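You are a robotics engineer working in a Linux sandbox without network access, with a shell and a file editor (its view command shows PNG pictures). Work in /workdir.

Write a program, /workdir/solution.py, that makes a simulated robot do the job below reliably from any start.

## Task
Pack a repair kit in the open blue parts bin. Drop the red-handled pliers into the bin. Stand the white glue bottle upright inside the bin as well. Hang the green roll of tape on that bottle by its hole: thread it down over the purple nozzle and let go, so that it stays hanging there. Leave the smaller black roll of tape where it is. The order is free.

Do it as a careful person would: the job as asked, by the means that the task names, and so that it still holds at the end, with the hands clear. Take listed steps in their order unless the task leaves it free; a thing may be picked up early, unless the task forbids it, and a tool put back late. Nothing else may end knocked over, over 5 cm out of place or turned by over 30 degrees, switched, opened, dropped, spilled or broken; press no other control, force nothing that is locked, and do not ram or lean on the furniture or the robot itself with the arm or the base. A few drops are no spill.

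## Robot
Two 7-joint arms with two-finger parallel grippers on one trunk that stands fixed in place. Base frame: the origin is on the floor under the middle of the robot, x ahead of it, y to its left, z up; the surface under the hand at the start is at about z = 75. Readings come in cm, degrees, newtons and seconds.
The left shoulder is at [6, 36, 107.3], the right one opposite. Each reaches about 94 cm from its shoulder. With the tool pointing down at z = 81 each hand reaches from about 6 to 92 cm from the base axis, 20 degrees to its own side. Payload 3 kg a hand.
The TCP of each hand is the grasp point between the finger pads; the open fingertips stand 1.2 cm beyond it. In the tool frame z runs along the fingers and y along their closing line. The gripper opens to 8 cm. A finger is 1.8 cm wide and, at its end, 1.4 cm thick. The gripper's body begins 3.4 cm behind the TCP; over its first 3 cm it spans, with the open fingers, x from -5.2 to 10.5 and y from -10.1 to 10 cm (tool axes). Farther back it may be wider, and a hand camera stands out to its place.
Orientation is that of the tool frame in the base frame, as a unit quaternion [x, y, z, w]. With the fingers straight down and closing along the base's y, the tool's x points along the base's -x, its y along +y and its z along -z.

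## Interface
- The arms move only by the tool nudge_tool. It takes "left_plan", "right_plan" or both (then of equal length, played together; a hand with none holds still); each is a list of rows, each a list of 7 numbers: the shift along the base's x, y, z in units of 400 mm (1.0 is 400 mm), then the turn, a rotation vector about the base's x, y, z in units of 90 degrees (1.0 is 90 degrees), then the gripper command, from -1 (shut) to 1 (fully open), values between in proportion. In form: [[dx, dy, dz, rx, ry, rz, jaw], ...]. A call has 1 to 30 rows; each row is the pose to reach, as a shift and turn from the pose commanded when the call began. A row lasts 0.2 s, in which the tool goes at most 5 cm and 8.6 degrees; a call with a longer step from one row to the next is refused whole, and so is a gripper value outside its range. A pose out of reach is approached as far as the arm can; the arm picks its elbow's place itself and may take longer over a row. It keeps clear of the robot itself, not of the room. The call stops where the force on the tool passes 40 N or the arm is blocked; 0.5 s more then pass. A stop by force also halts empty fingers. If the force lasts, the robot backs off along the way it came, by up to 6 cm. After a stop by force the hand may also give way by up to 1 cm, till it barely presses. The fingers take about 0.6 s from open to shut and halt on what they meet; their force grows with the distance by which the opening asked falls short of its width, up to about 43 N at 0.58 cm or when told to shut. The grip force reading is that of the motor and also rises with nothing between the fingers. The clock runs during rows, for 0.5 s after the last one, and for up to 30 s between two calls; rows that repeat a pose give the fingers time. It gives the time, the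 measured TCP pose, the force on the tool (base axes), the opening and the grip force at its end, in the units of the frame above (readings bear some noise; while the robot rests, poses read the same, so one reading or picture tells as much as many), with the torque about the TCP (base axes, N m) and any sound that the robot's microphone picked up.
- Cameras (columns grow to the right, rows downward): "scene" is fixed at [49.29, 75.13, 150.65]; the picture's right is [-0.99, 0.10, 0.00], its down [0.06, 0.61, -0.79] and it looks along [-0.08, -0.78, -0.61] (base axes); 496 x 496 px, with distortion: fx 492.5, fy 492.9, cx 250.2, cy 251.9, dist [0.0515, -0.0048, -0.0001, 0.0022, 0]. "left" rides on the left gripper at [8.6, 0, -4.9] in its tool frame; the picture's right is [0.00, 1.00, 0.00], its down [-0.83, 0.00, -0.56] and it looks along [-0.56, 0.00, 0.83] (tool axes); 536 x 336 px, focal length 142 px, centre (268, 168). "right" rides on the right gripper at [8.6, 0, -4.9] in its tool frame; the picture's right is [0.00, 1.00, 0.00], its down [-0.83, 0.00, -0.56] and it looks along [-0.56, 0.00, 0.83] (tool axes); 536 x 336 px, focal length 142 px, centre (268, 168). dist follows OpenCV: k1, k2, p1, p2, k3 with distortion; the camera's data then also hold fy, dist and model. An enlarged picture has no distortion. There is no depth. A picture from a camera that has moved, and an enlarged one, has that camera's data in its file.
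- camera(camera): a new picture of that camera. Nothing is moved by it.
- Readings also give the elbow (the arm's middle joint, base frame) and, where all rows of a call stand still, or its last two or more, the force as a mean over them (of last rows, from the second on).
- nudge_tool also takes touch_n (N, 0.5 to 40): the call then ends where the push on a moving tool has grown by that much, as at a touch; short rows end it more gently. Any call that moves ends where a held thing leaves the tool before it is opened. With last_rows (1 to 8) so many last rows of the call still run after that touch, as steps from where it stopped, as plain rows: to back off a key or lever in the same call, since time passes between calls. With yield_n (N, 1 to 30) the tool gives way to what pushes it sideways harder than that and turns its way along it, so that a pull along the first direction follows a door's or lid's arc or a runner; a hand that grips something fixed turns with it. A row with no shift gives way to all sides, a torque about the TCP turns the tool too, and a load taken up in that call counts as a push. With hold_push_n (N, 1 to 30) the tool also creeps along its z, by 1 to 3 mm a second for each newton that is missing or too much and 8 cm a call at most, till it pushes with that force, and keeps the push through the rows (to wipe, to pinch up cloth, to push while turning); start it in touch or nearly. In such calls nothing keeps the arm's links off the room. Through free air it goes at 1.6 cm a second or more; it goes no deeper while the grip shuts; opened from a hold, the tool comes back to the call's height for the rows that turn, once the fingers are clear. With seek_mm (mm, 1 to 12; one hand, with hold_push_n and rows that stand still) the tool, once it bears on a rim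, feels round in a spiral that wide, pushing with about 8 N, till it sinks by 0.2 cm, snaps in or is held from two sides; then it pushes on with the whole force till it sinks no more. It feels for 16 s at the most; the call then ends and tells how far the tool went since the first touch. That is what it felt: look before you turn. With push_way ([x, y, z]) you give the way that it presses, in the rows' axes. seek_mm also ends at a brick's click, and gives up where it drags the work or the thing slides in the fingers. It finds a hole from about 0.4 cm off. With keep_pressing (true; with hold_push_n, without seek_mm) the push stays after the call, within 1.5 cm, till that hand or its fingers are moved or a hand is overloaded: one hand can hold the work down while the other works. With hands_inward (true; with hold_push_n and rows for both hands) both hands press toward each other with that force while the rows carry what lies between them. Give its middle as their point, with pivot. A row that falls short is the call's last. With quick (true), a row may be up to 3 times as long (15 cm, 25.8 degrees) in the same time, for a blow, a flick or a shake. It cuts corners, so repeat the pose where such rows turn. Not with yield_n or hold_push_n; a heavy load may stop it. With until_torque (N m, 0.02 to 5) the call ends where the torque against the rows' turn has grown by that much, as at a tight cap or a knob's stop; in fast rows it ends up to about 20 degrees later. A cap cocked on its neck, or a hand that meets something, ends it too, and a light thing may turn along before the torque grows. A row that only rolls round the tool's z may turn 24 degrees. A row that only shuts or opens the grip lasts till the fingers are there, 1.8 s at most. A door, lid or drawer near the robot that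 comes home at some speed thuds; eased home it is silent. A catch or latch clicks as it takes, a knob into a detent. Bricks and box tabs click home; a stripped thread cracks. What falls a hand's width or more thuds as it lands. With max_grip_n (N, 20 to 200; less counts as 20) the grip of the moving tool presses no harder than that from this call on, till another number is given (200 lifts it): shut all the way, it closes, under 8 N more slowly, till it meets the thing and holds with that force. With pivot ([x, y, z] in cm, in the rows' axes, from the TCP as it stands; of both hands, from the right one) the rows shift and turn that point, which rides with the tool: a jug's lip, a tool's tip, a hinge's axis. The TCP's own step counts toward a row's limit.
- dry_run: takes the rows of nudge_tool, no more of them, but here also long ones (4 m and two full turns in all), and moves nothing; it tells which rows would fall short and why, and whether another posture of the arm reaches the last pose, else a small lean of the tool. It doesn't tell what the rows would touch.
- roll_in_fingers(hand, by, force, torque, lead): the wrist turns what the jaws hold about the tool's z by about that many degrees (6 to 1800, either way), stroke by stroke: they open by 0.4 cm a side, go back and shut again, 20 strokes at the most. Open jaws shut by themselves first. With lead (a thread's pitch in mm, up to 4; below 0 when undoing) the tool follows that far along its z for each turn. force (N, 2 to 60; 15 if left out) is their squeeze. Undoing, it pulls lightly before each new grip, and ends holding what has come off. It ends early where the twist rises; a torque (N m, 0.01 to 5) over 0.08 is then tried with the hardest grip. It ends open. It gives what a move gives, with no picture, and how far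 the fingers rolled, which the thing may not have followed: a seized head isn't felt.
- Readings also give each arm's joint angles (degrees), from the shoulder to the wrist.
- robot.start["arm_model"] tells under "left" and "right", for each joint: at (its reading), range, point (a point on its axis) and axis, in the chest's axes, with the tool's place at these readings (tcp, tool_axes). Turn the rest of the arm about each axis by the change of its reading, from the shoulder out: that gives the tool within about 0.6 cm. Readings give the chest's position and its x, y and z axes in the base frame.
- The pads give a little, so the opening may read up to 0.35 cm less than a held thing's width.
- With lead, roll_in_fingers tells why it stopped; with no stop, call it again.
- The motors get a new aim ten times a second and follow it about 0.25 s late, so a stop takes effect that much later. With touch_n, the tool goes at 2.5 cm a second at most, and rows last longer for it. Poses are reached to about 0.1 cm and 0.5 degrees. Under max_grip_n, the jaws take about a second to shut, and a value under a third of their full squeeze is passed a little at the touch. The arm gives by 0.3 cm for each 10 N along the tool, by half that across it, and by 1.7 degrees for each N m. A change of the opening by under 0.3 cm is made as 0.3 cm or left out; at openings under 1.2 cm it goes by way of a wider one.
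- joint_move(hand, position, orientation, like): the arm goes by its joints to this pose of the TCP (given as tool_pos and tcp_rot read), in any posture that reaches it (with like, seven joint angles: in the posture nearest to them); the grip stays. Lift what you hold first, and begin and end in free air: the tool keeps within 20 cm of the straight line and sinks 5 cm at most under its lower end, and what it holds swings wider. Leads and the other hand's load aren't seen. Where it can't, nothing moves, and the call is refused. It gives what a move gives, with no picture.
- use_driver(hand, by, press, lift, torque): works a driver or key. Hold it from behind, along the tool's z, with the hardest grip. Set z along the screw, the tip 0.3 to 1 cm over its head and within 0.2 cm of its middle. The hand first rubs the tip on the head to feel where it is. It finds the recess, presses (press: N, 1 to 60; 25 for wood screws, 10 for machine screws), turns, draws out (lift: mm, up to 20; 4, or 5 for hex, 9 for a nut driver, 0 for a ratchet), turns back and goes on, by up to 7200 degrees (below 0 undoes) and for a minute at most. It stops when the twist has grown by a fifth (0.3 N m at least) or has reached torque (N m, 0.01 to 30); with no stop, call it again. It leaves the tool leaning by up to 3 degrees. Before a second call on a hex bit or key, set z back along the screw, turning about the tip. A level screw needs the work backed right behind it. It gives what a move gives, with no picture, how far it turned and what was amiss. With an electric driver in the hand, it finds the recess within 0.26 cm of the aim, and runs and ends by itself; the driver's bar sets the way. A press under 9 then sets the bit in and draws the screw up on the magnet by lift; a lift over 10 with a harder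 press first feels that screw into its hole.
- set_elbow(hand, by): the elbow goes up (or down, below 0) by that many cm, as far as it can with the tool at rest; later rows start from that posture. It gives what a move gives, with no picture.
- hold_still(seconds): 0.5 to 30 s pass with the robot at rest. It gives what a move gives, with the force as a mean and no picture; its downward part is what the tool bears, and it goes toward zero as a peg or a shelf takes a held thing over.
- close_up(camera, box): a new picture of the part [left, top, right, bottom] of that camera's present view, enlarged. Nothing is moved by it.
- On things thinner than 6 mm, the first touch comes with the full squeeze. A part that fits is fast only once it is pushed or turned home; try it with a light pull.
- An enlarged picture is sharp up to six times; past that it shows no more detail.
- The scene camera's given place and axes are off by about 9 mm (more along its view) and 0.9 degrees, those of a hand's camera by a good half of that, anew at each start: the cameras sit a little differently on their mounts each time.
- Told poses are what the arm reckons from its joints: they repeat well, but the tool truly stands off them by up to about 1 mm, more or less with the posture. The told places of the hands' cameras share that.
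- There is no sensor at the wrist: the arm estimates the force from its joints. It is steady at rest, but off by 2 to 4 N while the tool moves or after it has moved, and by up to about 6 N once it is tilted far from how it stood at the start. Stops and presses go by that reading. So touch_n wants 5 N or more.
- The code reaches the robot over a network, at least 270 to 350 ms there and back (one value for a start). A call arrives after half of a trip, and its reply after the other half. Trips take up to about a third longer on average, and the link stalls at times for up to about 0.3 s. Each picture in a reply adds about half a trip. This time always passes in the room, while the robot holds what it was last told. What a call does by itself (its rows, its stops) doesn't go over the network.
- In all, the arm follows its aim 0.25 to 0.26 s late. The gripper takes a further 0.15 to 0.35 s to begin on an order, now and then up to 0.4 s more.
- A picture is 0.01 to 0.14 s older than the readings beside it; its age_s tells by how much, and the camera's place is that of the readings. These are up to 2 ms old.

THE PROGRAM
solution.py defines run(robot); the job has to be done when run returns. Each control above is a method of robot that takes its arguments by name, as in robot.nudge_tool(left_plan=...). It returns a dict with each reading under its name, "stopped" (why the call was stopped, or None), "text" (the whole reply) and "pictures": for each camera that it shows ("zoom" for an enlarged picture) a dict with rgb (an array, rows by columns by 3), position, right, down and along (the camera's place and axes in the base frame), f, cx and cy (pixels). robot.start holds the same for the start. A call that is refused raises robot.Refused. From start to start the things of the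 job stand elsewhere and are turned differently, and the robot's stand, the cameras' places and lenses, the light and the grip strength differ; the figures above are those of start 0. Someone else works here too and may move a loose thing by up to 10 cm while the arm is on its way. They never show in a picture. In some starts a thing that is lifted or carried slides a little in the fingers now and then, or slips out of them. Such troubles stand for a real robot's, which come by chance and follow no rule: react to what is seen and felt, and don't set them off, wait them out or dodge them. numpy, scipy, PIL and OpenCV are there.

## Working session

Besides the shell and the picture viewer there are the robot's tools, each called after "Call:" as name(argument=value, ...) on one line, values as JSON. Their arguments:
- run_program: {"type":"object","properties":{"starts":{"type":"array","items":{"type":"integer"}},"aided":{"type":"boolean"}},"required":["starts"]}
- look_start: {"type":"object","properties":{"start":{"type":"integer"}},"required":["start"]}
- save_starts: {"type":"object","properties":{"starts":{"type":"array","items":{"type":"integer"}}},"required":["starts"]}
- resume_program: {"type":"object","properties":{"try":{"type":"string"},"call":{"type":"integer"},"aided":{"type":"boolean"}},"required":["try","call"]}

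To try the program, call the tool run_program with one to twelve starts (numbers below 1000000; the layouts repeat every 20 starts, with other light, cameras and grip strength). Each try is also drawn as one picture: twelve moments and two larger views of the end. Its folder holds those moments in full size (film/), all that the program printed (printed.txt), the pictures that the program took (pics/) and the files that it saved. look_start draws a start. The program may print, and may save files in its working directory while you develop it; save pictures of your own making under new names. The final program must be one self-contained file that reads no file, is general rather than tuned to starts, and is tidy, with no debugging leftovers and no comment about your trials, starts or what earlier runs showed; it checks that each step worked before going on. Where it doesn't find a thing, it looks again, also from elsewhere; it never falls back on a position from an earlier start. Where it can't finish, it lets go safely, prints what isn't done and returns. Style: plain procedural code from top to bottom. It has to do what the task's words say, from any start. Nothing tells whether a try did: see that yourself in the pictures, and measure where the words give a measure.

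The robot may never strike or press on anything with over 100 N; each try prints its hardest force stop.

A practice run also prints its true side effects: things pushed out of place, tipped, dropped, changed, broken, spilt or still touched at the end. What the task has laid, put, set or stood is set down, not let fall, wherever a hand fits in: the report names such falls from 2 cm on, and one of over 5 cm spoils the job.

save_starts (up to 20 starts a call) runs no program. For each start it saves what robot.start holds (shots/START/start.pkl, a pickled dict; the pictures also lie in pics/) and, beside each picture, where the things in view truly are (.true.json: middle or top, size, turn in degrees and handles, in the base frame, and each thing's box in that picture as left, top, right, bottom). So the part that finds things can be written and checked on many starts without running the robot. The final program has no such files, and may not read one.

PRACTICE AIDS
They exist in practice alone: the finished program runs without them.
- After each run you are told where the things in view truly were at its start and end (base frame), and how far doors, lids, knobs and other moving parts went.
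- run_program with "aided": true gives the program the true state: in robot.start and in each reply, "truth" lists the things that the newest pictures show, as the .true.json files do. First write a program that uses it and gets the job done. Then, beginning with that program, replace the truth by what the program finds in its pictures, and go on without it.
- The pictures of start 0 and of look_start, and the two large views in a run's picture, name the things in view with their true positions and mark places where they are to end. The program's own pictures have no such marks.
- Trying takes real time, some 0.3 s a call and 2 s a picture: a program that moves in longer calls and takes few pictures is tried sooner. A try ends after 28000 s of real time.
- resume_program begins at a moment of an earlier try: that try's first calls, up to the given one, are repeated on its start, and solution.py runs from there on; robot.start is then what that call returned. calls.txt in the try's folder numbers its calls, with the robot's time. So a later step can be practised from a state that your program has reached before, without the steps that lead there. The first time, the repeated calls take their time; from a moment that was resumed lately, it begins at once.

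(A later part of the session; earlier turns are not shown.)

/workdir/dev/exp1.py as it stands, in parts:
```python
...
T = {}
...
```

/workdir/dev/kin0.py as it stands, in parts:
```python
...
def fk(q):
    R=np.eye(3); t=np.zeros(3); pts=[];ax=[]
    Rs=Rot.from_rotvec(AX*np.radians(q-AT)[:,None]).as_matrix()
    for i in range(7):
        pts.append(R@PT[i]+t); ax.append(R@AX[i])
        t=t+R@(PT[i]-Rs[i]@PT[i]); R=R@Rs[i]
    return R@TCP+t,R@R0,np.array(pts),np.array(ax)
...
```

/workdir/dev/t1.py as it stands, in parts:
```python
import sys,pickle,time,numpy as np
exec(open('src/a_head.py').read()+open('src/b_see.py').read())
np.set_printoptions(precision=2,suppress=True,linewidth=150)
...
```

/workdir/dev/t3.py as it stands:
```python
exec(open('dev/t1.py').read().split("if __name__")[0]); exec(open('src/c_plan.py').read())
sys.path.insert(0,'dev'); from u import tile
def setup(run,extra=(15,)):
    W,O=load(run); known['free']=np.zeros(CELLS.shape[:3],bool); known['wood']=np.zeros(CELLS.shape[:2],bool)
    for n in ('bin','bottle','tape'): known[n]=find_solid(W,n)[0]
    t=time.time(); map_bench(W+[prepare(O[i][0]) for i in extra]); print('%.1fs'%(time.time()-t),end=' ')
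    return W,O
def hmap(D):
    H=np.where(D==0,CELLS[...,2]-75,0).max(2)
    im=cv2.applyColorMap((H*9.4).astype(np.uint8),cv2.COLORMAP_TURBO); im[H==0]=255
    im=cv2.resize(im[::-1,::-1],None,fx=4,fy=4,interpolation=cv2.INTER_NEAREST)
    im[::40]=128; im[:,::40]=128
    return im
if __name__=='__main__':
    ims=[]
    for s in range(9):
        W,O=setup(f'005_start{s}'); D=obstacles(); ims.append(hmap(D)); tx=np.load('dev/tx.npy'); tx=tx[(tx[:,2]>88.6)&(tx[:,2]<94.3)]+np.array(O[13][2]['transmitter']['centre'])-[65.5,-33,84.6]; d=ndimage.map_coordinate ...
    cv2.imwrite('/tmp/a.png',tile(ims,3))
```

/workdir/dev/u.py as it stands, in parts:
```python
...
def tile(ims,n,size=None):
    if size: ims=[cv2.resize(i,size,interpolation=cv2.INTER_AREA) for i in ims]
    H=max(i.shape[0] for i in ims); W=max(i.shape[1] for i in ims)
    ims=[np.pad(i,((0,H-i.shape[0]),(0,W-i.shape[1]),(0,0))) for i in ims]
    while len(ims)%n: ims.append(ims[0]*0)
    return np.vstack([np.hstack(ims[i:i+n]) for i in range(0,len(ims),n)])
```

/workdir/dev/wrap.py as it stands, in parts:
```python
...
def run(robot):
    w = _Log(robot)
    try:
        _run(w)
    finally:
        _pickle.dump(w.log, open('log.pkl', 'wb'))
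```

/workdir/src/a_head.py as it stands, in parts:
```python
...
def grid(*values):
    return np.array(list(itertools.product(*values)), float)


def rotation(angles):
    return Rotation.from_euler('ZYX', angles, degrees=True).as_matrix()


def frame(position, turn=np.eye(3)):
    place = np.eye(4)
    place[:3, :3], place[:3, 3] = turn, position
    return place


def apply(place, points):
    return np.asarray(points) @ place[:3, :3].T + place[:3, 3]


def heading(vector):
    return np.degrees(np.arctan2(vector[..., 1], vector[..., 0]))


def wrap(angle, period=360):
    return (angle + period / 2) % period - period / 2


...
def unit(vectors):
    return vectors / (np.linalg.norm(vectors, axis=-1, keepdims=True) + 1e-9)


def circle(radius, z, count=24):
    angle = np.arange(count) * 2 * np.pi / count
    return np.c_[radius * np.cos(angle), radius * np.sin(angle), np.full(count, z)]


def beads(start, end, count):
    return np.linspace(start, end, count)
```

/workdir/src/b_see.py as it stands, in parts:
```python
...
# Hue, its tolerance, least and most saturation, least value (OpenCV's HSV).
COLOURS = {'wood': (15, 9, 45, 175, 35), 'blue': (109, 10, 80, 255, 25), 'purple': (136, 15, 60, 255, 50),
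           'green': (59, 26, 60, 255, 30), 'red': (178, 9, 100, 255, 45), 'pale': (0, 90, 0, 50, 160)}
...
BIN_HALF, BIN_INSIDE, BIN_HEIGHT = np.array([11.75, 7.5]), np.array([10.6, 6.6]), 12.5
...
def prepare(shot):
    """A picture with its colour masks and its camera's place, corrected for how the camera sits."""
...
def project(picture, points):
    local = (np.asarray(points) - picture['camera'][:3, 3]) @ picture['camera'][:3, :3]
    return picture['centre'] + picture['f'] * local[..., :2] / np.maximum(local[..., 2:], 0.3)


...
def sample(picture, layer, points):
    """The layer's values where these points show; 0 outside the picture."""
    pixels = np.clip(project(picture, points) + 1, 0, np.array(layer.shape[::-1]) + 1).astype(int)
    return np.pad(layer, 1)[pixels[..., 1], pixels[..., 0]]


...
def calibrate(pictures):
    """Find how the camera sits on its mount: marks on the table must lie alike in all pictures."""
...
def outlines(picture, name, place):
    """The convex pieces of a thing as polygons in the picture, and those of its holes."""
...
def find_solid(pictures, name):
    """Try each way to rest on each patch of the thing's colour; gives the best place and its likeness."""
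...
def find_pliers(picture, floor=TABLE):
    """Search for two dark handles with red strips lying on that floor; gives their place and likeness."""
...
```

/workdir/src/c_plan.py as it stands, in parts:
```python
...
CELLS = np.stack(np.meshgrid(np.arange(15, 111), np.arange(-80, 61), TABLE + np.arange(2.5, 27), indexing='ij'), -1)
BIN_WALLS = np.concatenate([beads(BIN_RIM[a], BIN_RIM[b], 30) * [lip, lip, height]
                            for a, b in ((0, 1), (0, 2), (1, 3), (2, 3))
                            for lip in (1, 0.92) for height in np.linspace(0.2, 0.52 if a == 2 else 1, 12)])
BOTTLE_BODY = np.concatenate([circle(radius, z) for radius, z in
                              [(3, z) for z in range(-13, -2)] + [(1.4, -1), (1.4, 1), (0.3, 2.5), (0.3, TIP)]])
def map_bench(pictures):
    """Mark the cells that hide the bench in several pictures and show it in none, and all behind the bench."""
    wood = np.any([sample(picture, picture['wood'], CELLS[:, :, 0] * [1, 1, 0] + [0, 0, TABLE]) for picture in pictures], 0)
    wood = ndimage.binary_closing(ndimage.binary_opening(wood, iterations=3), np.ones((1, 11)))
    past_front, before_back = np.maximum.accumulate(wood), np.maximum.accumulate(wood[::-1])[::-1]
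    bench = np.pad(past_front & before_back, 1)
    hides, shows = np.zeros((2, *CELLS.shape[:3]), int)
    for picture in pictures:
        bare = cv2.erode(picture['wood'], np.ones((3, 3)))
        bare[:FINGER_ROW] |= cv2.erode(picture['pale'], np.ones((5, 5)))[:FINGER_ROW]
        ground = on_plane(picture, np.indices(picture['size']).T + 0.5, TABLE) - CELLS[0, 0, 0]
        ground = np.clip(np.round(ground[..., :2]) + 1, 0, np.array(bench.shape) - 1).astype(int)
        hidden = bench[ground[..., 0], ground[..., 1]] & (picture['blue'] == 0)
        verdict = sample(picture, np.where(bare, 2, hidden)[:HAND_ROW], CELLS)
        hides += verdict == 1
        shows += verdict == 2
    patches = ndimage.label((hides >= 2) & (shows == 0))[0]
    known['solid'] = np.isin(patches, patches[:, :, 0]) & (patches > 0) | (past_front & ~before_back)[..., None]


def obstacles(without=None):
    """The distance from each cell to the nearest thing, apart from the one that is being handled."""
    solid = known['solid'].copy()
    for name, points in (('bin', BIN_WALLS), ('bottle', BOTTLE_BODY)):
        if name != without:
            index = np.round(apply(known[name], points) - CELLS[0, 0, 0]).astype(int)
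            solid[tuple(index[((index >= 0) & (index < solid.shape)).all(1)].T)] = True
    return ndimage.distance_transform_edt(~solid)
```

View /tmp/a.png

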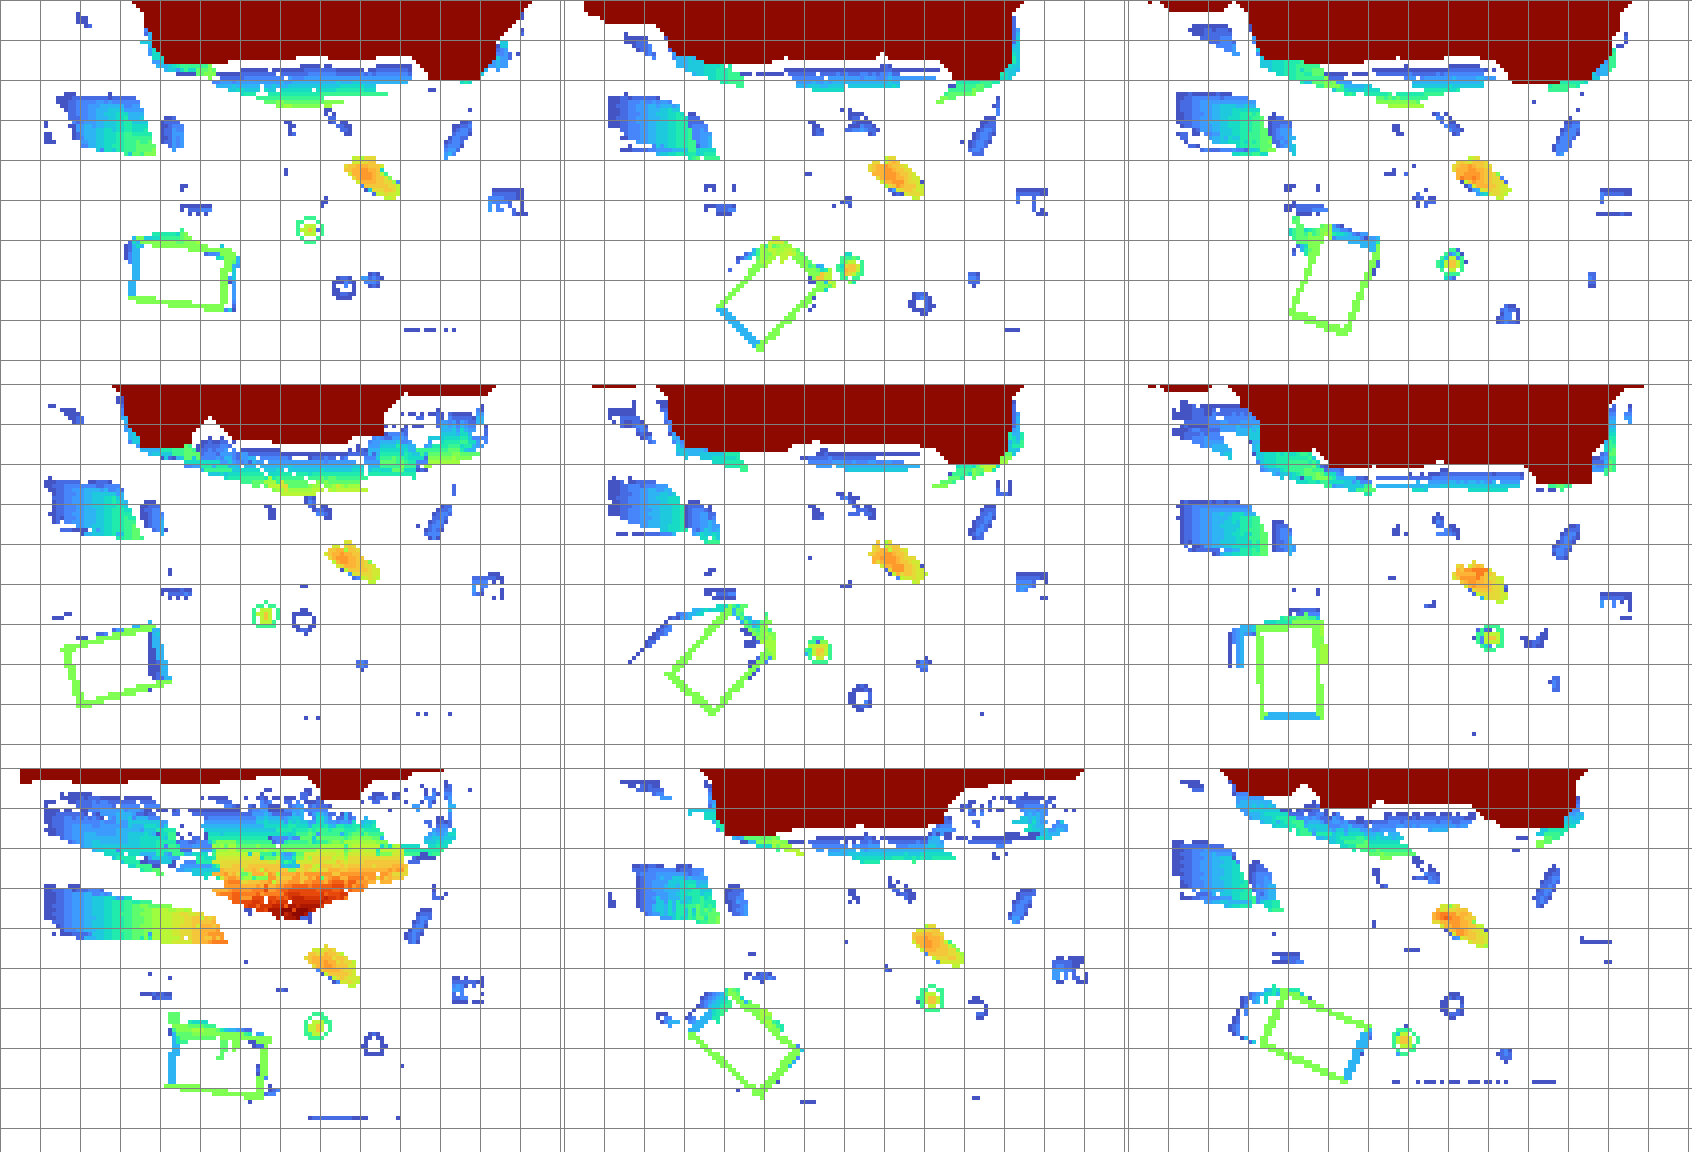

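```bash
cd /workdir; python3 - <<'E'
s=open('src/c_plan.py').read()
s=s.replace("""    wood = np.any([sample(picture, picture['wood'], CELLS[:, :, 0] * [1, 1, 0] + [0, 0, TABLE]) for picture in pictures], 0)
    wood = ndimage.binary_closing(ndimage.binary_opening(wood, iterations=3), np.ones((1, 11)))
""","""    top = CELLS[:, :, 0] * [1, 1, 0] + [0, 0, TABLE]
    wood = sum(ndimage.binary_opening(sample(picture, picture['wood'], top), iterations=2) for picture in pictures)
    wood = ndimage.binary_closing(wood >= 2, np.ones((1, 11)))
""")
s=s.replace("""    known['solid'] = np.isin(patches, patches[:, :, 0]) & (patches > 0) | (past_front & ~before_back)[..., None]
""","""    solid = np.isin(patches, patches[:, :, 0]) & (patches > 0)
    solid &= (abs(apply(np.linalg.inv(known['bin']), CELLS)[..., :2]) > BIN_HALF + 4).any(-1)
    solid &= np.linalg.norm(CELLS[..., :2] - known['bottle'][:2, 3], axis=-1) > 4
    known['solid'] = solid | (past_front & ~before_back)[..., None]
""")
open('src/c_plan.py','w').write(s)
s=open('src/b_see.py').read()
s=s.replace("'wood': (15, 9, 45, 175, 35)","'wood': (14, 7, 45, 175, 35)")
open('src/b_see.py','w').write(s)
E
python3 dev/t3.py; python3 - <<'E'
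import cv2
im=cv2.imread('/tmp/a.png'); cv2.imwrite('/tmp/a.png',cv2.resize(im,None,fx=.6,fy=.6,interpolation=cv2.INTER_AREA))
E
```

```text
0.3s 0 [0.   0.5  1.   1.29] [ 70.5 -27.   91. ]
0.2s 1 [0.   0.4  0.9  1.08] [ 70.5 -19.6  91. ]
0.2s 2 [0.   0.25 0.5  1.  ] [ 65.  -25.   93.5]
0.2s 3 [0.   0.5  1.   1.29] [ 70.5 -22.   91. ]
0.2s 4 [0.   0.5  1.   1.19] [ 69.5 -21.1  93.5]
0.2s 5 [0.  0.5 1.  1.1] [ 65.5 -24.5  91.5]
0.2s 6 [0.   0.5  1.12 1.41] [ 65.  -17.   91.5]
0.2s 7 [0.   0.5  1.   1.29] [ 70.5 -27.   91. ]
0.2s 8 [0.   0.5  1.   1.21] [ 76.5 -21.   89.5]
```

View /tmp/a.png

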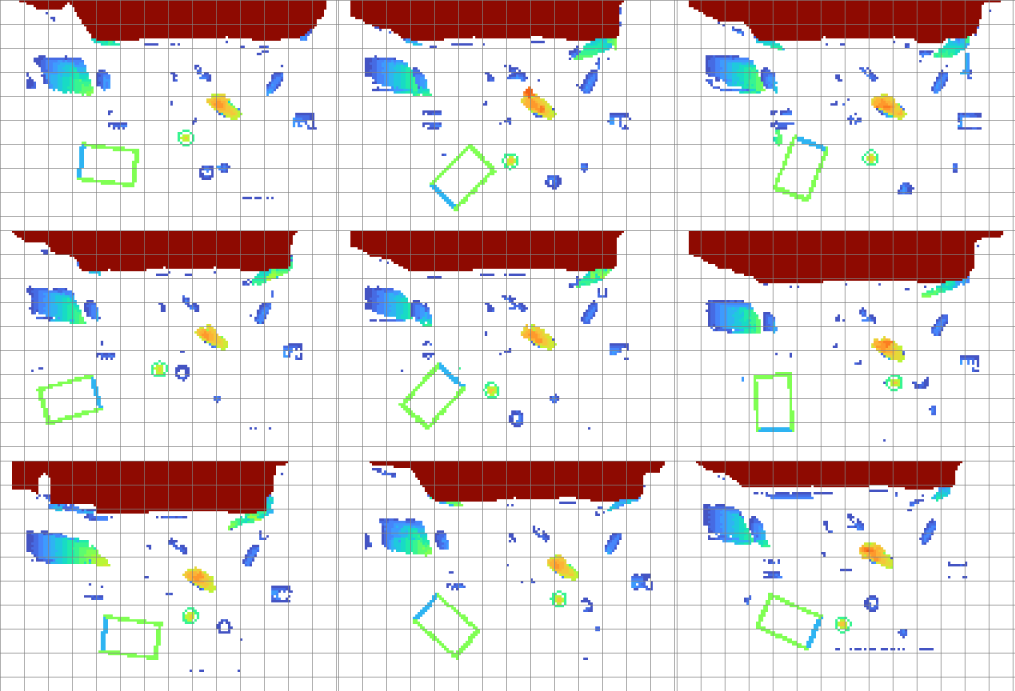

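```bash
cd /workdir; python3 - <<'E'
s=open('src/c_plan.py').read()
a=s.index("def obstacles(")
s=s[:a]+'''def obstacles(without=None):
    """The distance from each cell to the nearest thing, apart from the one that is being handled."""
    solid = known['solid'].copy()
    if without in ('pliers', 'tape'):
        for point in apply(known[without], BULK[without][:, :3]):
            solid[:, :, :2] &= np.linalg.norm(CELLS[:, :, :2] - point, axis=-1) > 3
    for name, points in (('bin', BIN_WALLS), ('bottle', BOTTLE_BODY)):
        if name != without:
            index = np.round(apply(known[name], points) - CELLS[0, 0, 0]).astype(int)
            solid[tuple(index[((index >= 0) & (index < solid.shape)).all(1)].T)] = True
    return ndimage.distance_transform_edt(~solid)


# ---------------------------------------------------------------- the arm and its routes

# Balls (x, y, z, radius) that fill the hand, in the tool's frame, and each thing, in its own.
HAND = np.concatenate([beads([0, -8.1, z, 2.3], [0, 8.1, z, 2.3], 7) for z in (-5.6, -9.3)] + [
    beads([-3.6, 0, -5.8, 2.2], [-3.6, 0, -7.8, 2.2], 2), beads([7, 0, -6.5, 1], [2, 0, -9, 1], 3),
    [[8.7, 0, -5.2, 2.2]], beads([0, 0, -14, 4.7], [0, 0, -24, 4.7], 4),
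    beads([0, -4, -12.8, 2.6], [0, -7, -12.8, 2.6], 2)])
BULK = {'pliers': np.insert(PLIERS_OUTLINE, 3, 0.5, axis=1), 'tape': np.insert(circle(2.2, 0, 8), 3, 1, axis=1),
        'bottle': beads([0, 0, -11.5, 2.4], [0, 0, -4, 2.4], 4)}
NO_LOAD = np.zeros((0, 4))
SHOULDER, UPPER_ARM, FOREARM = np.array([6, -36, 107.3]), 32.7, 39.3


def hand_turn(poses):
    return rotation(np.asarray(poses)[..., 3:]) @ FINGERS_DOWN


def hand_frame(pose):
    return frame(pose[:3], hand_turn(pose))


def arm_balls(poses):
    """Balls that fill the wrist and forearm with the elbow up, and how far the joints are from their limits."""
    turn = hand_turn(poses)
    fingers = turn[:, :, 2]
    above = poses[:, :3] - 20.7 * fingers
    inward = unit(SHOULDER - above)
    for _ in range(4):
        wrist = above + 8.8 * inward
        span = np.linalg.norm(wrist - SHOULDER, axis=1)
        line = unit(wrist - SHOULDER)
        up = unit([0, 0, 1] - line * line[:, 2:])
        bend = np.arccos(np.clip((span ** 2 + FOREARM ** 2 - UPPER_ARM ** 2) / (2 * span * FOREARM), -1, 1))
        bend = bend[:, None] + np.radians(12)
        forearm = line * np.cos(bend) - up * np.sin(bend)
        hinge = unit(np.cross(forearm, fingers))
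        inward = np.cross(hinge, fingers)
    wrist_bend = np.degrees(np.arccos(np.clip((forearm * fingers).sum(1), -1, 1)))
    twist = np.degrees(np.arctan2((hinge * turn[:, :, 0]).sum(1), (inward * turn[:, :, 0]).sum(1)))
    about = heading(poses[:, :3] - SHOULDER) - poses[:, 3]
    twist = about + wrap(twist - about)
    ease = np.min([2 * (71.6 - span), span - 24, (wrist_bend - 10) / 4, (112 - twist) / 6, (twist + 202) / 6], 0)
    shape = np.r_[beads([0, 0, 5.2], [8, 0, 5.2], 3), beads([9, -5, 4], [7, -16, 4], 3), beads([0, -20, 6], [0, -36, 6], 3)]
    centres = wrist[:, None] + shape[:, :1] * hinge[:, None] + shape[:, 1:2] * forearm[:, None]
    return centres, shape[:, 2], ease


def room(poses, gap, field, load=NO_LOAD):
    """For each pose, the least room in cm to things, to the table and to the arm's own limits."""
    finger = np.array([[0, gap / 2 + 0.7, 0.3, 0.8], [0, gap / 2 + 1.3, -1.3, 1], [0, gap / 2 + 2.3, -2.9, 1.1]])
    balls = np.r_[load, finger, finger * [1, -1, 1, 1], HAND]
    centres, radii, ease = arm_balls(poses)
    centres = np.concatenate([poses[:, None, :3] + balls[:, :3] @ hand_turn(poses).transpose(0, 2, 1), centres], 1)
    radii = np.r_[balls[:, 3], radii]
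    index = np.moveaxis(centres - CELLS[0, 0, 0], 2, 0)
    clear = ndimage.map_coordinates(field, index, order=1, mode='nearest') + np.maximum(index[2] - field.shape[2], 0)
    over_table = (centres[..., 2] - radii - TABLE)[:, len(load) + 6:]
    return np.min([(clear - radii).min(1), 2 * over_table.min(1), ease], 0)


def tightness(space):
    return 12 * np.exp(-np.maximum(space, -5) / 0.9)


def routes(goals, costs, gap, field, rise, name, held=None):
    """Ways down to the best goals, best first, each as three poses: high above it, near it, at it.

    With held, the named thing rides in the hand; else it is taken at the goal and carried back up.
    """
    costs = costs + tightness(room(goals, gap, field))
    choices = grid([0, -4, 4, -9, 9], [0, -4, 4, -9, 9], [1, 0.5, 0])
    found = []
    for index in np.argsort(costs)[:25]:
        goal = goals[index]
        in_hand = np.linalg.inv(hand_frame(goal)) @ known[name] if held is None else held
        load = np.c_[apply(in_hand, BULK[name][:, :3]), BULK[name][:, 3]]
        near = goal + np.r_[-rise * hand_turn(goal)[:, 2] if held is None else [0, 0, rise], 0, 0, 0]
        high = np.c_[goal[:2] + choices[:, :2], np.full(len(choices), max(TRAVEL, near[2])),
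                     np.full(len(choices), goal[3]), choices[:, 2:] * goal[4:]]
        upper = room(beads(near, high, 12).reshape(-1, 6), gap, field, load).reshape(12, -1)
        lower = room(beads(goal, near, 5), gap, field)
        cost = (tightness(upper).max(0) + tightness(upper).mean(0) + tightness(lower).max()
                + 0.04 * np.linalg.norm(choices[:, :2], axis=1) + 0.01 * np.linalg.norm(high[:, 4:] - goal[4:], axis=1))
        best = cost.argmin()
        if min(upper[:, best].min(), lower.min()) > 0:
            found.append((costs[index] + cost[best], [high[best], near, goal]))
    return [route for _, route in sorted(found, key=lambda item: item[0])]


# ---------------------------------------------------------------- ways to take each thing

def pliers_grips():
    """Poses that pinch one handle, with their costs: best upright, square and near the middle."""
    spots = apply(known['pliers'], np.insert(HANDLES, 2, 0, axis=2))
    along = heading(np.gradient(spots, axis=1))[:, 2:6].ravel()
    spots = spots[:, 2:6].reshape(-1, 3)
    index, flip, skew, pitch, roll = grid(range(8), [-360, -180, 0, 180, 360], [0, -14, 14], range(-42, 43, 7), [0, -8, 8]).T
    index = index.astype(int)
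    z = (known['pliers'][2, 3] - 0.5 + 1.2 * np.cos(np.radians(pitch)) + 0.9 * abs(np.sin(np.radians(pitch)))
         + 2.2 * abs(np.sin(np.radians(roll))))
    goals = np.c_[spots[index, :2], z, along[index] + flip + skew, pitch, roll]
    goals[:, :2] -= 0.8 * hand_turn(goals)[:, :2, 2]
    lever = np.linalg.norm(spots - apply(known['pliers'], PLIERS_MIDDLE), axis=1)[index]
    picture = known['picture']
    tips = grid([-0.8, 0, 0.8], [-2.5, -1.5, 1.5, 2.5], [1.2]) @ hand_turn(goals).transpose(0, 2, 1) + goals[:, None, :3]
    clutter = 1 - sample(picture, picture['wood'] | picture['pale'], tips).mean(1)
    return goals, (lever / 3.5) ** 2 + (skew / 14) ** 2 + (pitch / 25) ** 2 + 2.5 * (roll / 8) ** 2 + 8 * clutter


def round_grips(spot):
    """Poses that close level on an upright round thing, with their costs."""
    yaw, pitch = grid(range(-180, 260, 10), range(-36, 37, 6)).T
    goals = np.c_[np.tile(spot, (len(yaw), 1)), yaw, pitch, 0 * yaw]
    return goals, (pitch / 14) ** 2 + ((yaw - heading(spot - SHOULDER) - 20) / 120) ** 2


'''
open('src/c_plan.py','w').write(s)
E
cat > dev/t4.py <<'E'
exec(open('dev/t3.py').read().split("if __name__")[0])
if __name__=='__main__':
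  for s in range(10):
    W,O=setup(f'005_start{s}'); p=prepare(O[16][0]); known['pliers']=find_pliers(p)[0]; known['picture']=p
    t=time.time(); F=obstacles('pliers'); R=routes(*pliers_grips(),2.6,F,4,'pliers')
    if not R: print('none'); continue
    r=R[0]; print(s,'%.1fs'%(time.time()-t),len(R),'goal',r[2].round(1),'in pliers',apply(np.linalg.inv(known['pliers']),r[2][:3]).round(1)[:2],'high',(r[0]-r[2]).round(),'room',room(np.r_[beads(r[2],r[1],2),beads(r[1],r[0],6)[1:]],2.6,F).round(1))
    for n,dz,rise in(('bottle',.7,6),('tape',.7,4)):
        F=obstacles(n); R=routes(*round_grips(known[n][:3,3]+[0,0,dz]),8,F,rise,n); r=R[0]
        print('        ',n,r[2].round(1),(r[0]-r[2]).round(),room(np.r_[beads(r[2],r[1],2),beads(r[1],r[0],6)[1:]],8,F).round(1))
E
python3 dev/t4.py
```

```text
Traceback (most recent call last):
  File "/workdir/dev/t4.py", line 1, in <module>
    exec(open('dev/t3.py').read().split("if __name__")[0])
    ~~~~^^^^^^^^^^^^^^^^^^^^^^^^^^^^^^^^^^^^^^^^^^^^^^^^^^
  File "<string>", line 1
    exec(open('dev/t1.py').read().split("
                                        ^
SyntaxError: unterminated string literal (detected at line 1)
```

```bash
cd /workdir; cat > dev/base.py <<'E'
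import sys,pickle,time,glob,os,numpy as np
for f in sorted(glob.glob('/workdir/src/[a-z]_*.py')): exec(compile(open(f).read(),f,'exec'))
sys.path.insert(0,'/workdir/dev'); from u import tile
np.set_printoptions(precision=2,suppress=True,linewidth=170)
def load(run):
    L=pickle.load(open(glob.glob(f'/workdir/runs/{run}')[0]+'/log.pkl','rb')); S={}; T={}; out={}
    known['mount']=np.eye(4)
    for i,(n,kw,r) in enumerate(L):
        S.update({k:v for k,v in r.items() if k not in('pictures','truth')})
        for t in r.get('truth') or []:
            if t['name'] not in T or ('centre' in t) or 'centre' not in T[t['name']]: T[t['name']]=t
        if n in('camera','close_up'): out[i]=(list(r['pictures'].values())[0],dict(S),dict(T))
    W=[prepare(o[0]) for o in out.values() if o[0]['f']<142.5][:6 if run.startswith('005') else len(SURVEY)]
    calibrate(W)
    return W,out
def setup(run,extra=(15,)):
    W,O=load(run)
    for n in ('bin','bottle','tape'): known[n]=find_solid(W,n)[0]
    map_bench(W+[prepare(O[i][0]) for i in extra])
    return W,O
def hmap(D):
    H=np.where(D==0,CELLS[...,2]-75,0).max(2)
    im=cv2.applyColorMap((H*9.4).astype(np.uint8),cv2.COLORMAP_TURBO); im[H==0]=255
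    im=cv2.resize(im[::-1,::-1],None,fx=4,fy=4,interpolation=cv2.INTER_NEAREST)
    im[::40]=128; im[:,::40]=128
    return im
def draw(p,name,P):
    im=cv2.resize(p['rgb'][:,:,::-1],None,fx=2,fy=2,interpolation=cv2.INTER_CUBIC)
    if P is None: return im
    polys=[project(p,apply(P,np.insert(h,2,0,axis=1))) for h in HANDLES] if name=='pliers' else sum(outlines(p,name,P),[])
    for q in polys: cv2.polylines(im,[np.round(16*q-4).astype(np.int32)],name!='pliers',(0,255,255),1,cv2.LINE_AA,3)
    return im
E
sed -i "1s/.*/exec(open('dev\/base.py').read())/" dev/t4.py; python3 dev/t4.py
```

```text
0 0.3s 25 goal [ 78.1 -35.7  76.5 -67.9  21.    0. ] in pliers [ 2.3 -4.7] high [  4.   0.  28.   0. -21.   0.] room [3.2 3.1 3.8 4.4 4.2 6.1 3.7]
         bottle [ 52.9 -16.9  89.6  40.    0.    0. ] [ 0.  0. 15.  0.  0.  0.] [ 6.2  8.4  9.1  9.7 10.4 11.1 11.8]
         tape [ 38.4 -25.8  76.6 160.   30.    0. ] [ 9.  9. 28.  0.  0.  0.] [1.7 2.9 2.1 2.3 3.4 5.1 6.8]
1 0.3s 25 goal [ 78.3 -25.7  76.6 -67.8  28.    0. ] in pliers [ 2.3 -4.8] high [  0.  -9.  28.   0. -14.   0.] room [2.6 3.9 3.6 4.  5.9 8.2 6.8]
         bottle [ 43.5 -11.2  89.6  80.    0.    0. ] [ 0.  0. 15.  0.  0.  0.] [ 4.9  7.9  8.6  9.4 10.2 10.9 11.7]
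         tape [ 34.2 -29.2  76.6  50.   12.    0. ] [ 9.  4. 28.  0.  0.  0.] [ 0.5  1.5  2.6  4.8  7.7 11.2 14.8]
2 0.3s 25 goal [ 78.2 -30.7  76.5 -67.9  21.    0. ] in pliers [ 2.3 -4.7] high [  4.  -4.  28.   0. -21.   0.] room [3.2 3.2 3.9 4.3 4.  5.8 3.4]
         bottle [ 44.6 -20.5  89.6  40.    0.    0. ] [ 0.  0. 15.  0.  0.  0.] [ 5.1  7.7  8.6  9.4 10.2 11.  11.8]Traceback (most recent call last):
  File "/workdir/dev/t4.py", line 9, in <module>
    F=obstacles(n); R=routes(*round_grips(known[n][:3,3]+[0,0,dz]),8,F,rise,n); r=R[0]
                                                                                  ~^^^
IndexError: list index out of range
```

```bash
cd /workdir; python3 - <<'E'
s=open('src/c_plan.py').read()
s=s.replace("""        hinge = unit(np.cross(forearm, fingers))
        inward = np.cross(hinge, fingers)
    wrist_bend = np.degrees(np.arccos(np.clip((forearm * fingers).sum(1), -1, 1)))
""","""        hinge = np.cross(forearm, fingers)
        side = np.sign((hinge * np.cross(up, line)).sum(1))
        hinge = unit(hinge) * side[:, None]
        inward = np.cross(hinge, fingers)
    wrist_bend = side * np.degrees(np.arccos(np.clip((forearm * fingers).sum(1), -1, 1)))
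""")
open('src/c_plan.py','w').write(s)
E
python3 dev/t4.py | cut -c1-170; cat > dev/t5.py <<'E'
exec(open('dev/base.py').read())
import kin0
E=[]
for run in sorted(glob.glob('runs/005_start[0-9]')):
    for n,kw,r in pickle.load(open(run+'/log.pkl','rb')):
        if n=='nudge_tool':
            q=np.array(r['right_joint angles']); a=Rotation.from_matrix(Rotation.from_quat(r['right_tcp_rot']).as_matrix()@FINGERS_DOWN).as_euler('ZYX',degrees=True)
            p=np.r_[r['right_tool_pos'],a]; ab=heading(p[:3]-SHOULDER)-q[6]; p[3]=ab+wrap(p[3]-ab)
            c,rad,e=arm_balls(p[None]); _,_,pts,ax=kin0.fk(q)
            E.append([np.linalg.norm(c[0,0]-pts[5]),np.linalg.norm(c[0,2]-pts[5]-8*ax[5]),e[0],*p,q[3],q[5]])
E=np.array(E); print(np.percentile(E[:,:2],[50,75,90,99],axis=0)); print(E[E[:,2]<1].round(1)[::3])
E
python3 dev/t5.py
```

```text
0 0.3s 25 goal [ 78.1 -35.7  76.5 -67.9  21.    0. ] in pliers [ 2.3 -4.7] high [  4.   0.  28.   0. -21.   0.] room [3.2 3.1 3.8 4.4 4.2 6.1 3.7]
         bottle [ 52.9 -16.9  89.6  40.    0.    0. ] [ 0.  0. 15.  0.  0.  0.] [ 6.2  8.4  9.1  9.7 10.4 11.1 11.8]
         tape [ 38.4 -25.8  76.6  50.   12.    0. ] [ 0.  0. 28.  0.  0.  0.] [ 0.5  1.5  4.4  5.9  6.9  8.6 11. ]
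1 0.3s 25 goal [ 78.3 -25.7  76.6 -67.8  28.    0. ] in pliers [ 2.3 -4.8] high [  0.  -9.  28.   0. -14.   0.] room [2.6 3.9 3.6 4.  5.9 8.2 6.8]
         bottle [ 43.5 -11.2  89.6  80.    0.    0. ] [ 0.  0. 15.  0.  0.  0.] [ 4.9  7.9  8.6  9.4 10.2 10.9 11.7]
         tape [ 34.2 -29.2  76.6  30.   12.    0. ] [ 4.  0. 28.  0.  0.  0.] [ 0.5  1.9  2.   3.1  5.   7.6 10.6]
2 0.3s 25 goal [ 78.2 -30.7  76.5 -67.9  21.    0. ] in pliers [ 2.3 -4.7] high [  4.  -4.  28.   0. -21.   0.] room [3.2 3.2 3.9 4.3 4.  5.8 3.4]
         bottle [ 44.6 -20.5  89.6  40.    0.    0. ] [ 0.  0. 15.  0.  0.  0.] [ 5.1  7.7  8.6  9.4 10.2 11.  11.8]
[[ 0.72  0.96]
 [ 1.34  1.79]
 [ 3.31  4.44]
 [ 7.61 10.27]]
[[  3.    4.1  -0.5  38.4 -25.8  80.   89.7   0.    0.2 164.4   9.4]
 [  1.    1.4   0.4  38.4 -25.8  82.   89.8   0.1  -0.1 166.3  11.7]
 [  3.7   5.   -3.2  34.1 -29.2  81.4  89.8  -0.1   0.2 173.    9.8]
 [  4.5   6.2   0.8  34.2 -29.1 101.   90.2  -0.2  -0.1 165.5  68.2]
 [  7.6  10.3  -6.8  31.1 -34.9  90.9  62.5   0.5   0.6 173.7 100.1]
 [  7.5  10.1  -6.8  31.4 -35.   88.7  68.1   0.5   1.1 173.7  99.6]
 [  0.1   0.1  -0.7  41.3  34.6  90.8  73.    4.6  -0.   25.5  86.8]
 [  4.4   6.   -0.7  32.  -13.8  80.   90.2  -0.4  -0.2 162.8  10.9]
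 [  2.    2.7   0.5  32.  -13.7  82.   90.    0.1  -0.2 165.5  12.5]
 [  4.6   6.3  -0.4  41.1 -33.2  80.   89.8  -0.1  -0.1 160.8  12.9]
 [  2.5   3.3   0.7  41.  -33.1  82.   89.8  -0.2   0.  163.6  14. ]
 [  0.4   0.4  -0.7  82.4 -27.   81.3 -62.3  24.    0.   27.4  86.5]
 [  0.2   0.3  -0.6  82.3 -28.2  80.8 -62.1  24.5   0.1  26.1  86.8]
 [  7.1   9.6  -5.2  33.7 -35.6  86.1  89.8  -0.   -0.2 171.5  54.2]
 [  9.   12.1  -4.   33.5 -35.6  76.8  90.5   0.   -0.2 165.   45.6]]Traceback (most recent call last):
  File "/workdir/dev/t4.py", line 9, in <module>
    F=obstacles(n); R=routes(*round_grips(known[n][:3,3]+[0,0,dz]),8,F,rise,n); r=R[0]
                                                                                  ~^^^
IndexError: list index out of range
```

```bash
cd /workdir; cat > dev/t6.py <<'E'
exec(open('dev/base.py').read())
for s in (0,2):
    W,O=setup(f'005_start{s}'); F=obstacles('tape'); spot=known['tape'][:3,3]+[0,0,.7]
    G,c=round_grips(spot); r=room(G,8,F).reshape(-1,13); e=arm_balls(G)[2].reshape(-1,13)
    print(spot); 
    for k in range(12,34,3): print(G[k*13,3],r[k].round(1),e[k,6:].round(1))
    near=CELLS[(F==0)&(np.linalg.norm(CELLS-spot,axis=-1)<7)]; print(near-spot.round())
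E
python3 dev/t6.py | head -70
```

```text
[ 38.35 -25.83  76.65]
-60.0 [-8.8 -8.2 -7.4 -6.2 -4.1 -1.8 -2.3 -0.5 -1.  -1.6 -2.  -1.8 -1.5] [-2.3 -0.5  1.2  2.9  4.5  6.2  7.8]
-30.0 [-13.2 -11.5  -9.7  -7.8  -5.5  -3.9  -2.3  -0.1   0.4   0.3   0.2  -0.3  -0.8] [-2.3 -0.1  1.9  3.9  5.8  7.6  9.4]
0.0 [-18.1 -15.5 -12.8 -10.   -7.3  -4.6  -2.3   0.1  -0.1  -0.5  -0.8  -1.1  -1.1] [-2.3  0.1  2.4  4.5  6.6  8.6 10.5]
30.0 [-18.6 -15.9 -13.1 -10.2  -7.4  -4.8  -2.3  -0.4  -0.3  -0.    0.1   0.    0. ] [-2.3  0.2  2.4  4.6  6.7  8.6 10.6]
60.0 [-14.  -12.2 -10.3  -8.2  -6.   -3.9  -2.3  -0.    0.6   0.5   0.4   0.3   0.4] [-2.3 -0.   2.   4.   5.9  7.8  9.6]
90.0 [-2.9 -0.8 -0.1  0.1  0.4 -0.9 -2.3 -0.4  0.6  0.6  0.6  0.7  0.9] [-2.3 -0.4  1.3  3.   4.7  6.4  8.1]
120.0 [-2.9 -0.8 -0.5 -0.3  0.  -0.5 -2.3 -0.8  0.5  0.9  1.2  1.4  1.6] [-2.3 -0.8  0.5  1.9  3.4  5.   6.6]
150.0 [ -2.9  -0.8   0.2   0.3   0.4  -0.1  -2.3  -3.9  -5.5  -7.8  -9.7 -11.5 -13.2] [ -2.3  -3.9  -5.5  -7.8  -9.7 -11.5 -13.2]
[[ 1.  -6.   0.5]
 [ 1.   0.   2.5]
 [ 2.  -6.   0.5]
 [ 2.  -6.   1.5]
 [ 2.  -6.   2.5]
 [ 2.  -5.   0.5]
 [ 2.  -5.   1.5]
 [ 2.  -5.   2.5]
 [ 2.   0.   2.5]
 [ 2.   1.   2.5]
 [ 3.  -6.   0.5]
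 [ 3.  -6.   1.5]
 [ 3.  -5.   0.5]
 [ 3.  -5.   1.5]
 [ 3.  -5.   2.5]
 [ 3.  -5.   3.5]
 [ 3.  -4.   2.5]
 [ 3.  -4.   3.5]]
[ 30.84 -34.92  76.65]
-60.0 [-11.1 -10.3  -9.5  -8.5  -7.5  -6.3  -5.1  -7.8   0.2   0.5   0.7   0.8   1. ] [-5.1 -7.8  0.2  0.7  1.6  2.8  4.3]
-30.0 [-18.6 -16.9 -14.9 -12.5  -9.9  -7.4  -5.1  -3.3  -1.    0.1   0.3   0.3   0.4] [-5.1 -3.3 -1.   0.4  2.2  4.2  6.3]
0.0 [-24.3 -21.4 -18.1 -14.7 -11.2  -7.9  -5.1  -2.5  -1.7  -0.4  -0.3  -0.1  -0. ] [-5.1 -2.5 -1.7  0.3  2.5  4.8  7.2]
30.0 [-19.7 -17.8 -15.6 -13.  -10.3  -7.5  -5.1  -3.3  -1.1  -0.7  -0.7  -0.5  -0.3] [-5.1 -3.3 -1.1  0.4  2.3  4.3  6.5]
60.0 [-12.  -11.3 -10.4  -9.3  -8.   -6.5  -5.1  -3.9  -0.6  -0.6  -0.6  -0.4  -0.1] [-5.1 -3.9 -0.1  0.6  1.6  3.   4.6]
90.0 [-2.9 -0.8  0.7  0.7  0.4 -1.1 -5.1 -0.9 -0.6 -0.5 -0.4 -0.1 -0. ] [-5.1 -0.9  0.7  1.4  1.4  1.8  2.5]
120.0 [ -2.9  -0.8   0.7   0.5   0.2  -4.   -5.1  -6.3  -7.5  -8.5  -9.5 -10.3 -11.1] [ -5.1  -6.3  -7.5  -8.5  -9.5 -10.3 -11.1]
150.0 [ -2.9  -0.8   0.3   0.1  -1.   -4.4  -5.1  -7.4  -9.9 -12.5 -14.9 -16.9 -18.6] [ -5.1  -7.4  -9.9 -12.5 -14.9 -16.9 -18.6]
[[-1.   1.   2.5]
 [ 0.   0.   1.5]
 [ 0.   0.   2.5]
 [ 0.   1.   2.5]
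 [ 0.   1.   3.5]
 [ 0.   2.   2.5]
 [ 1.   0.   2.5]
 [ 1.   1.   2.5]
 [ 1.   1.   3.5]
 [ 2.   1.   2.5]]
```

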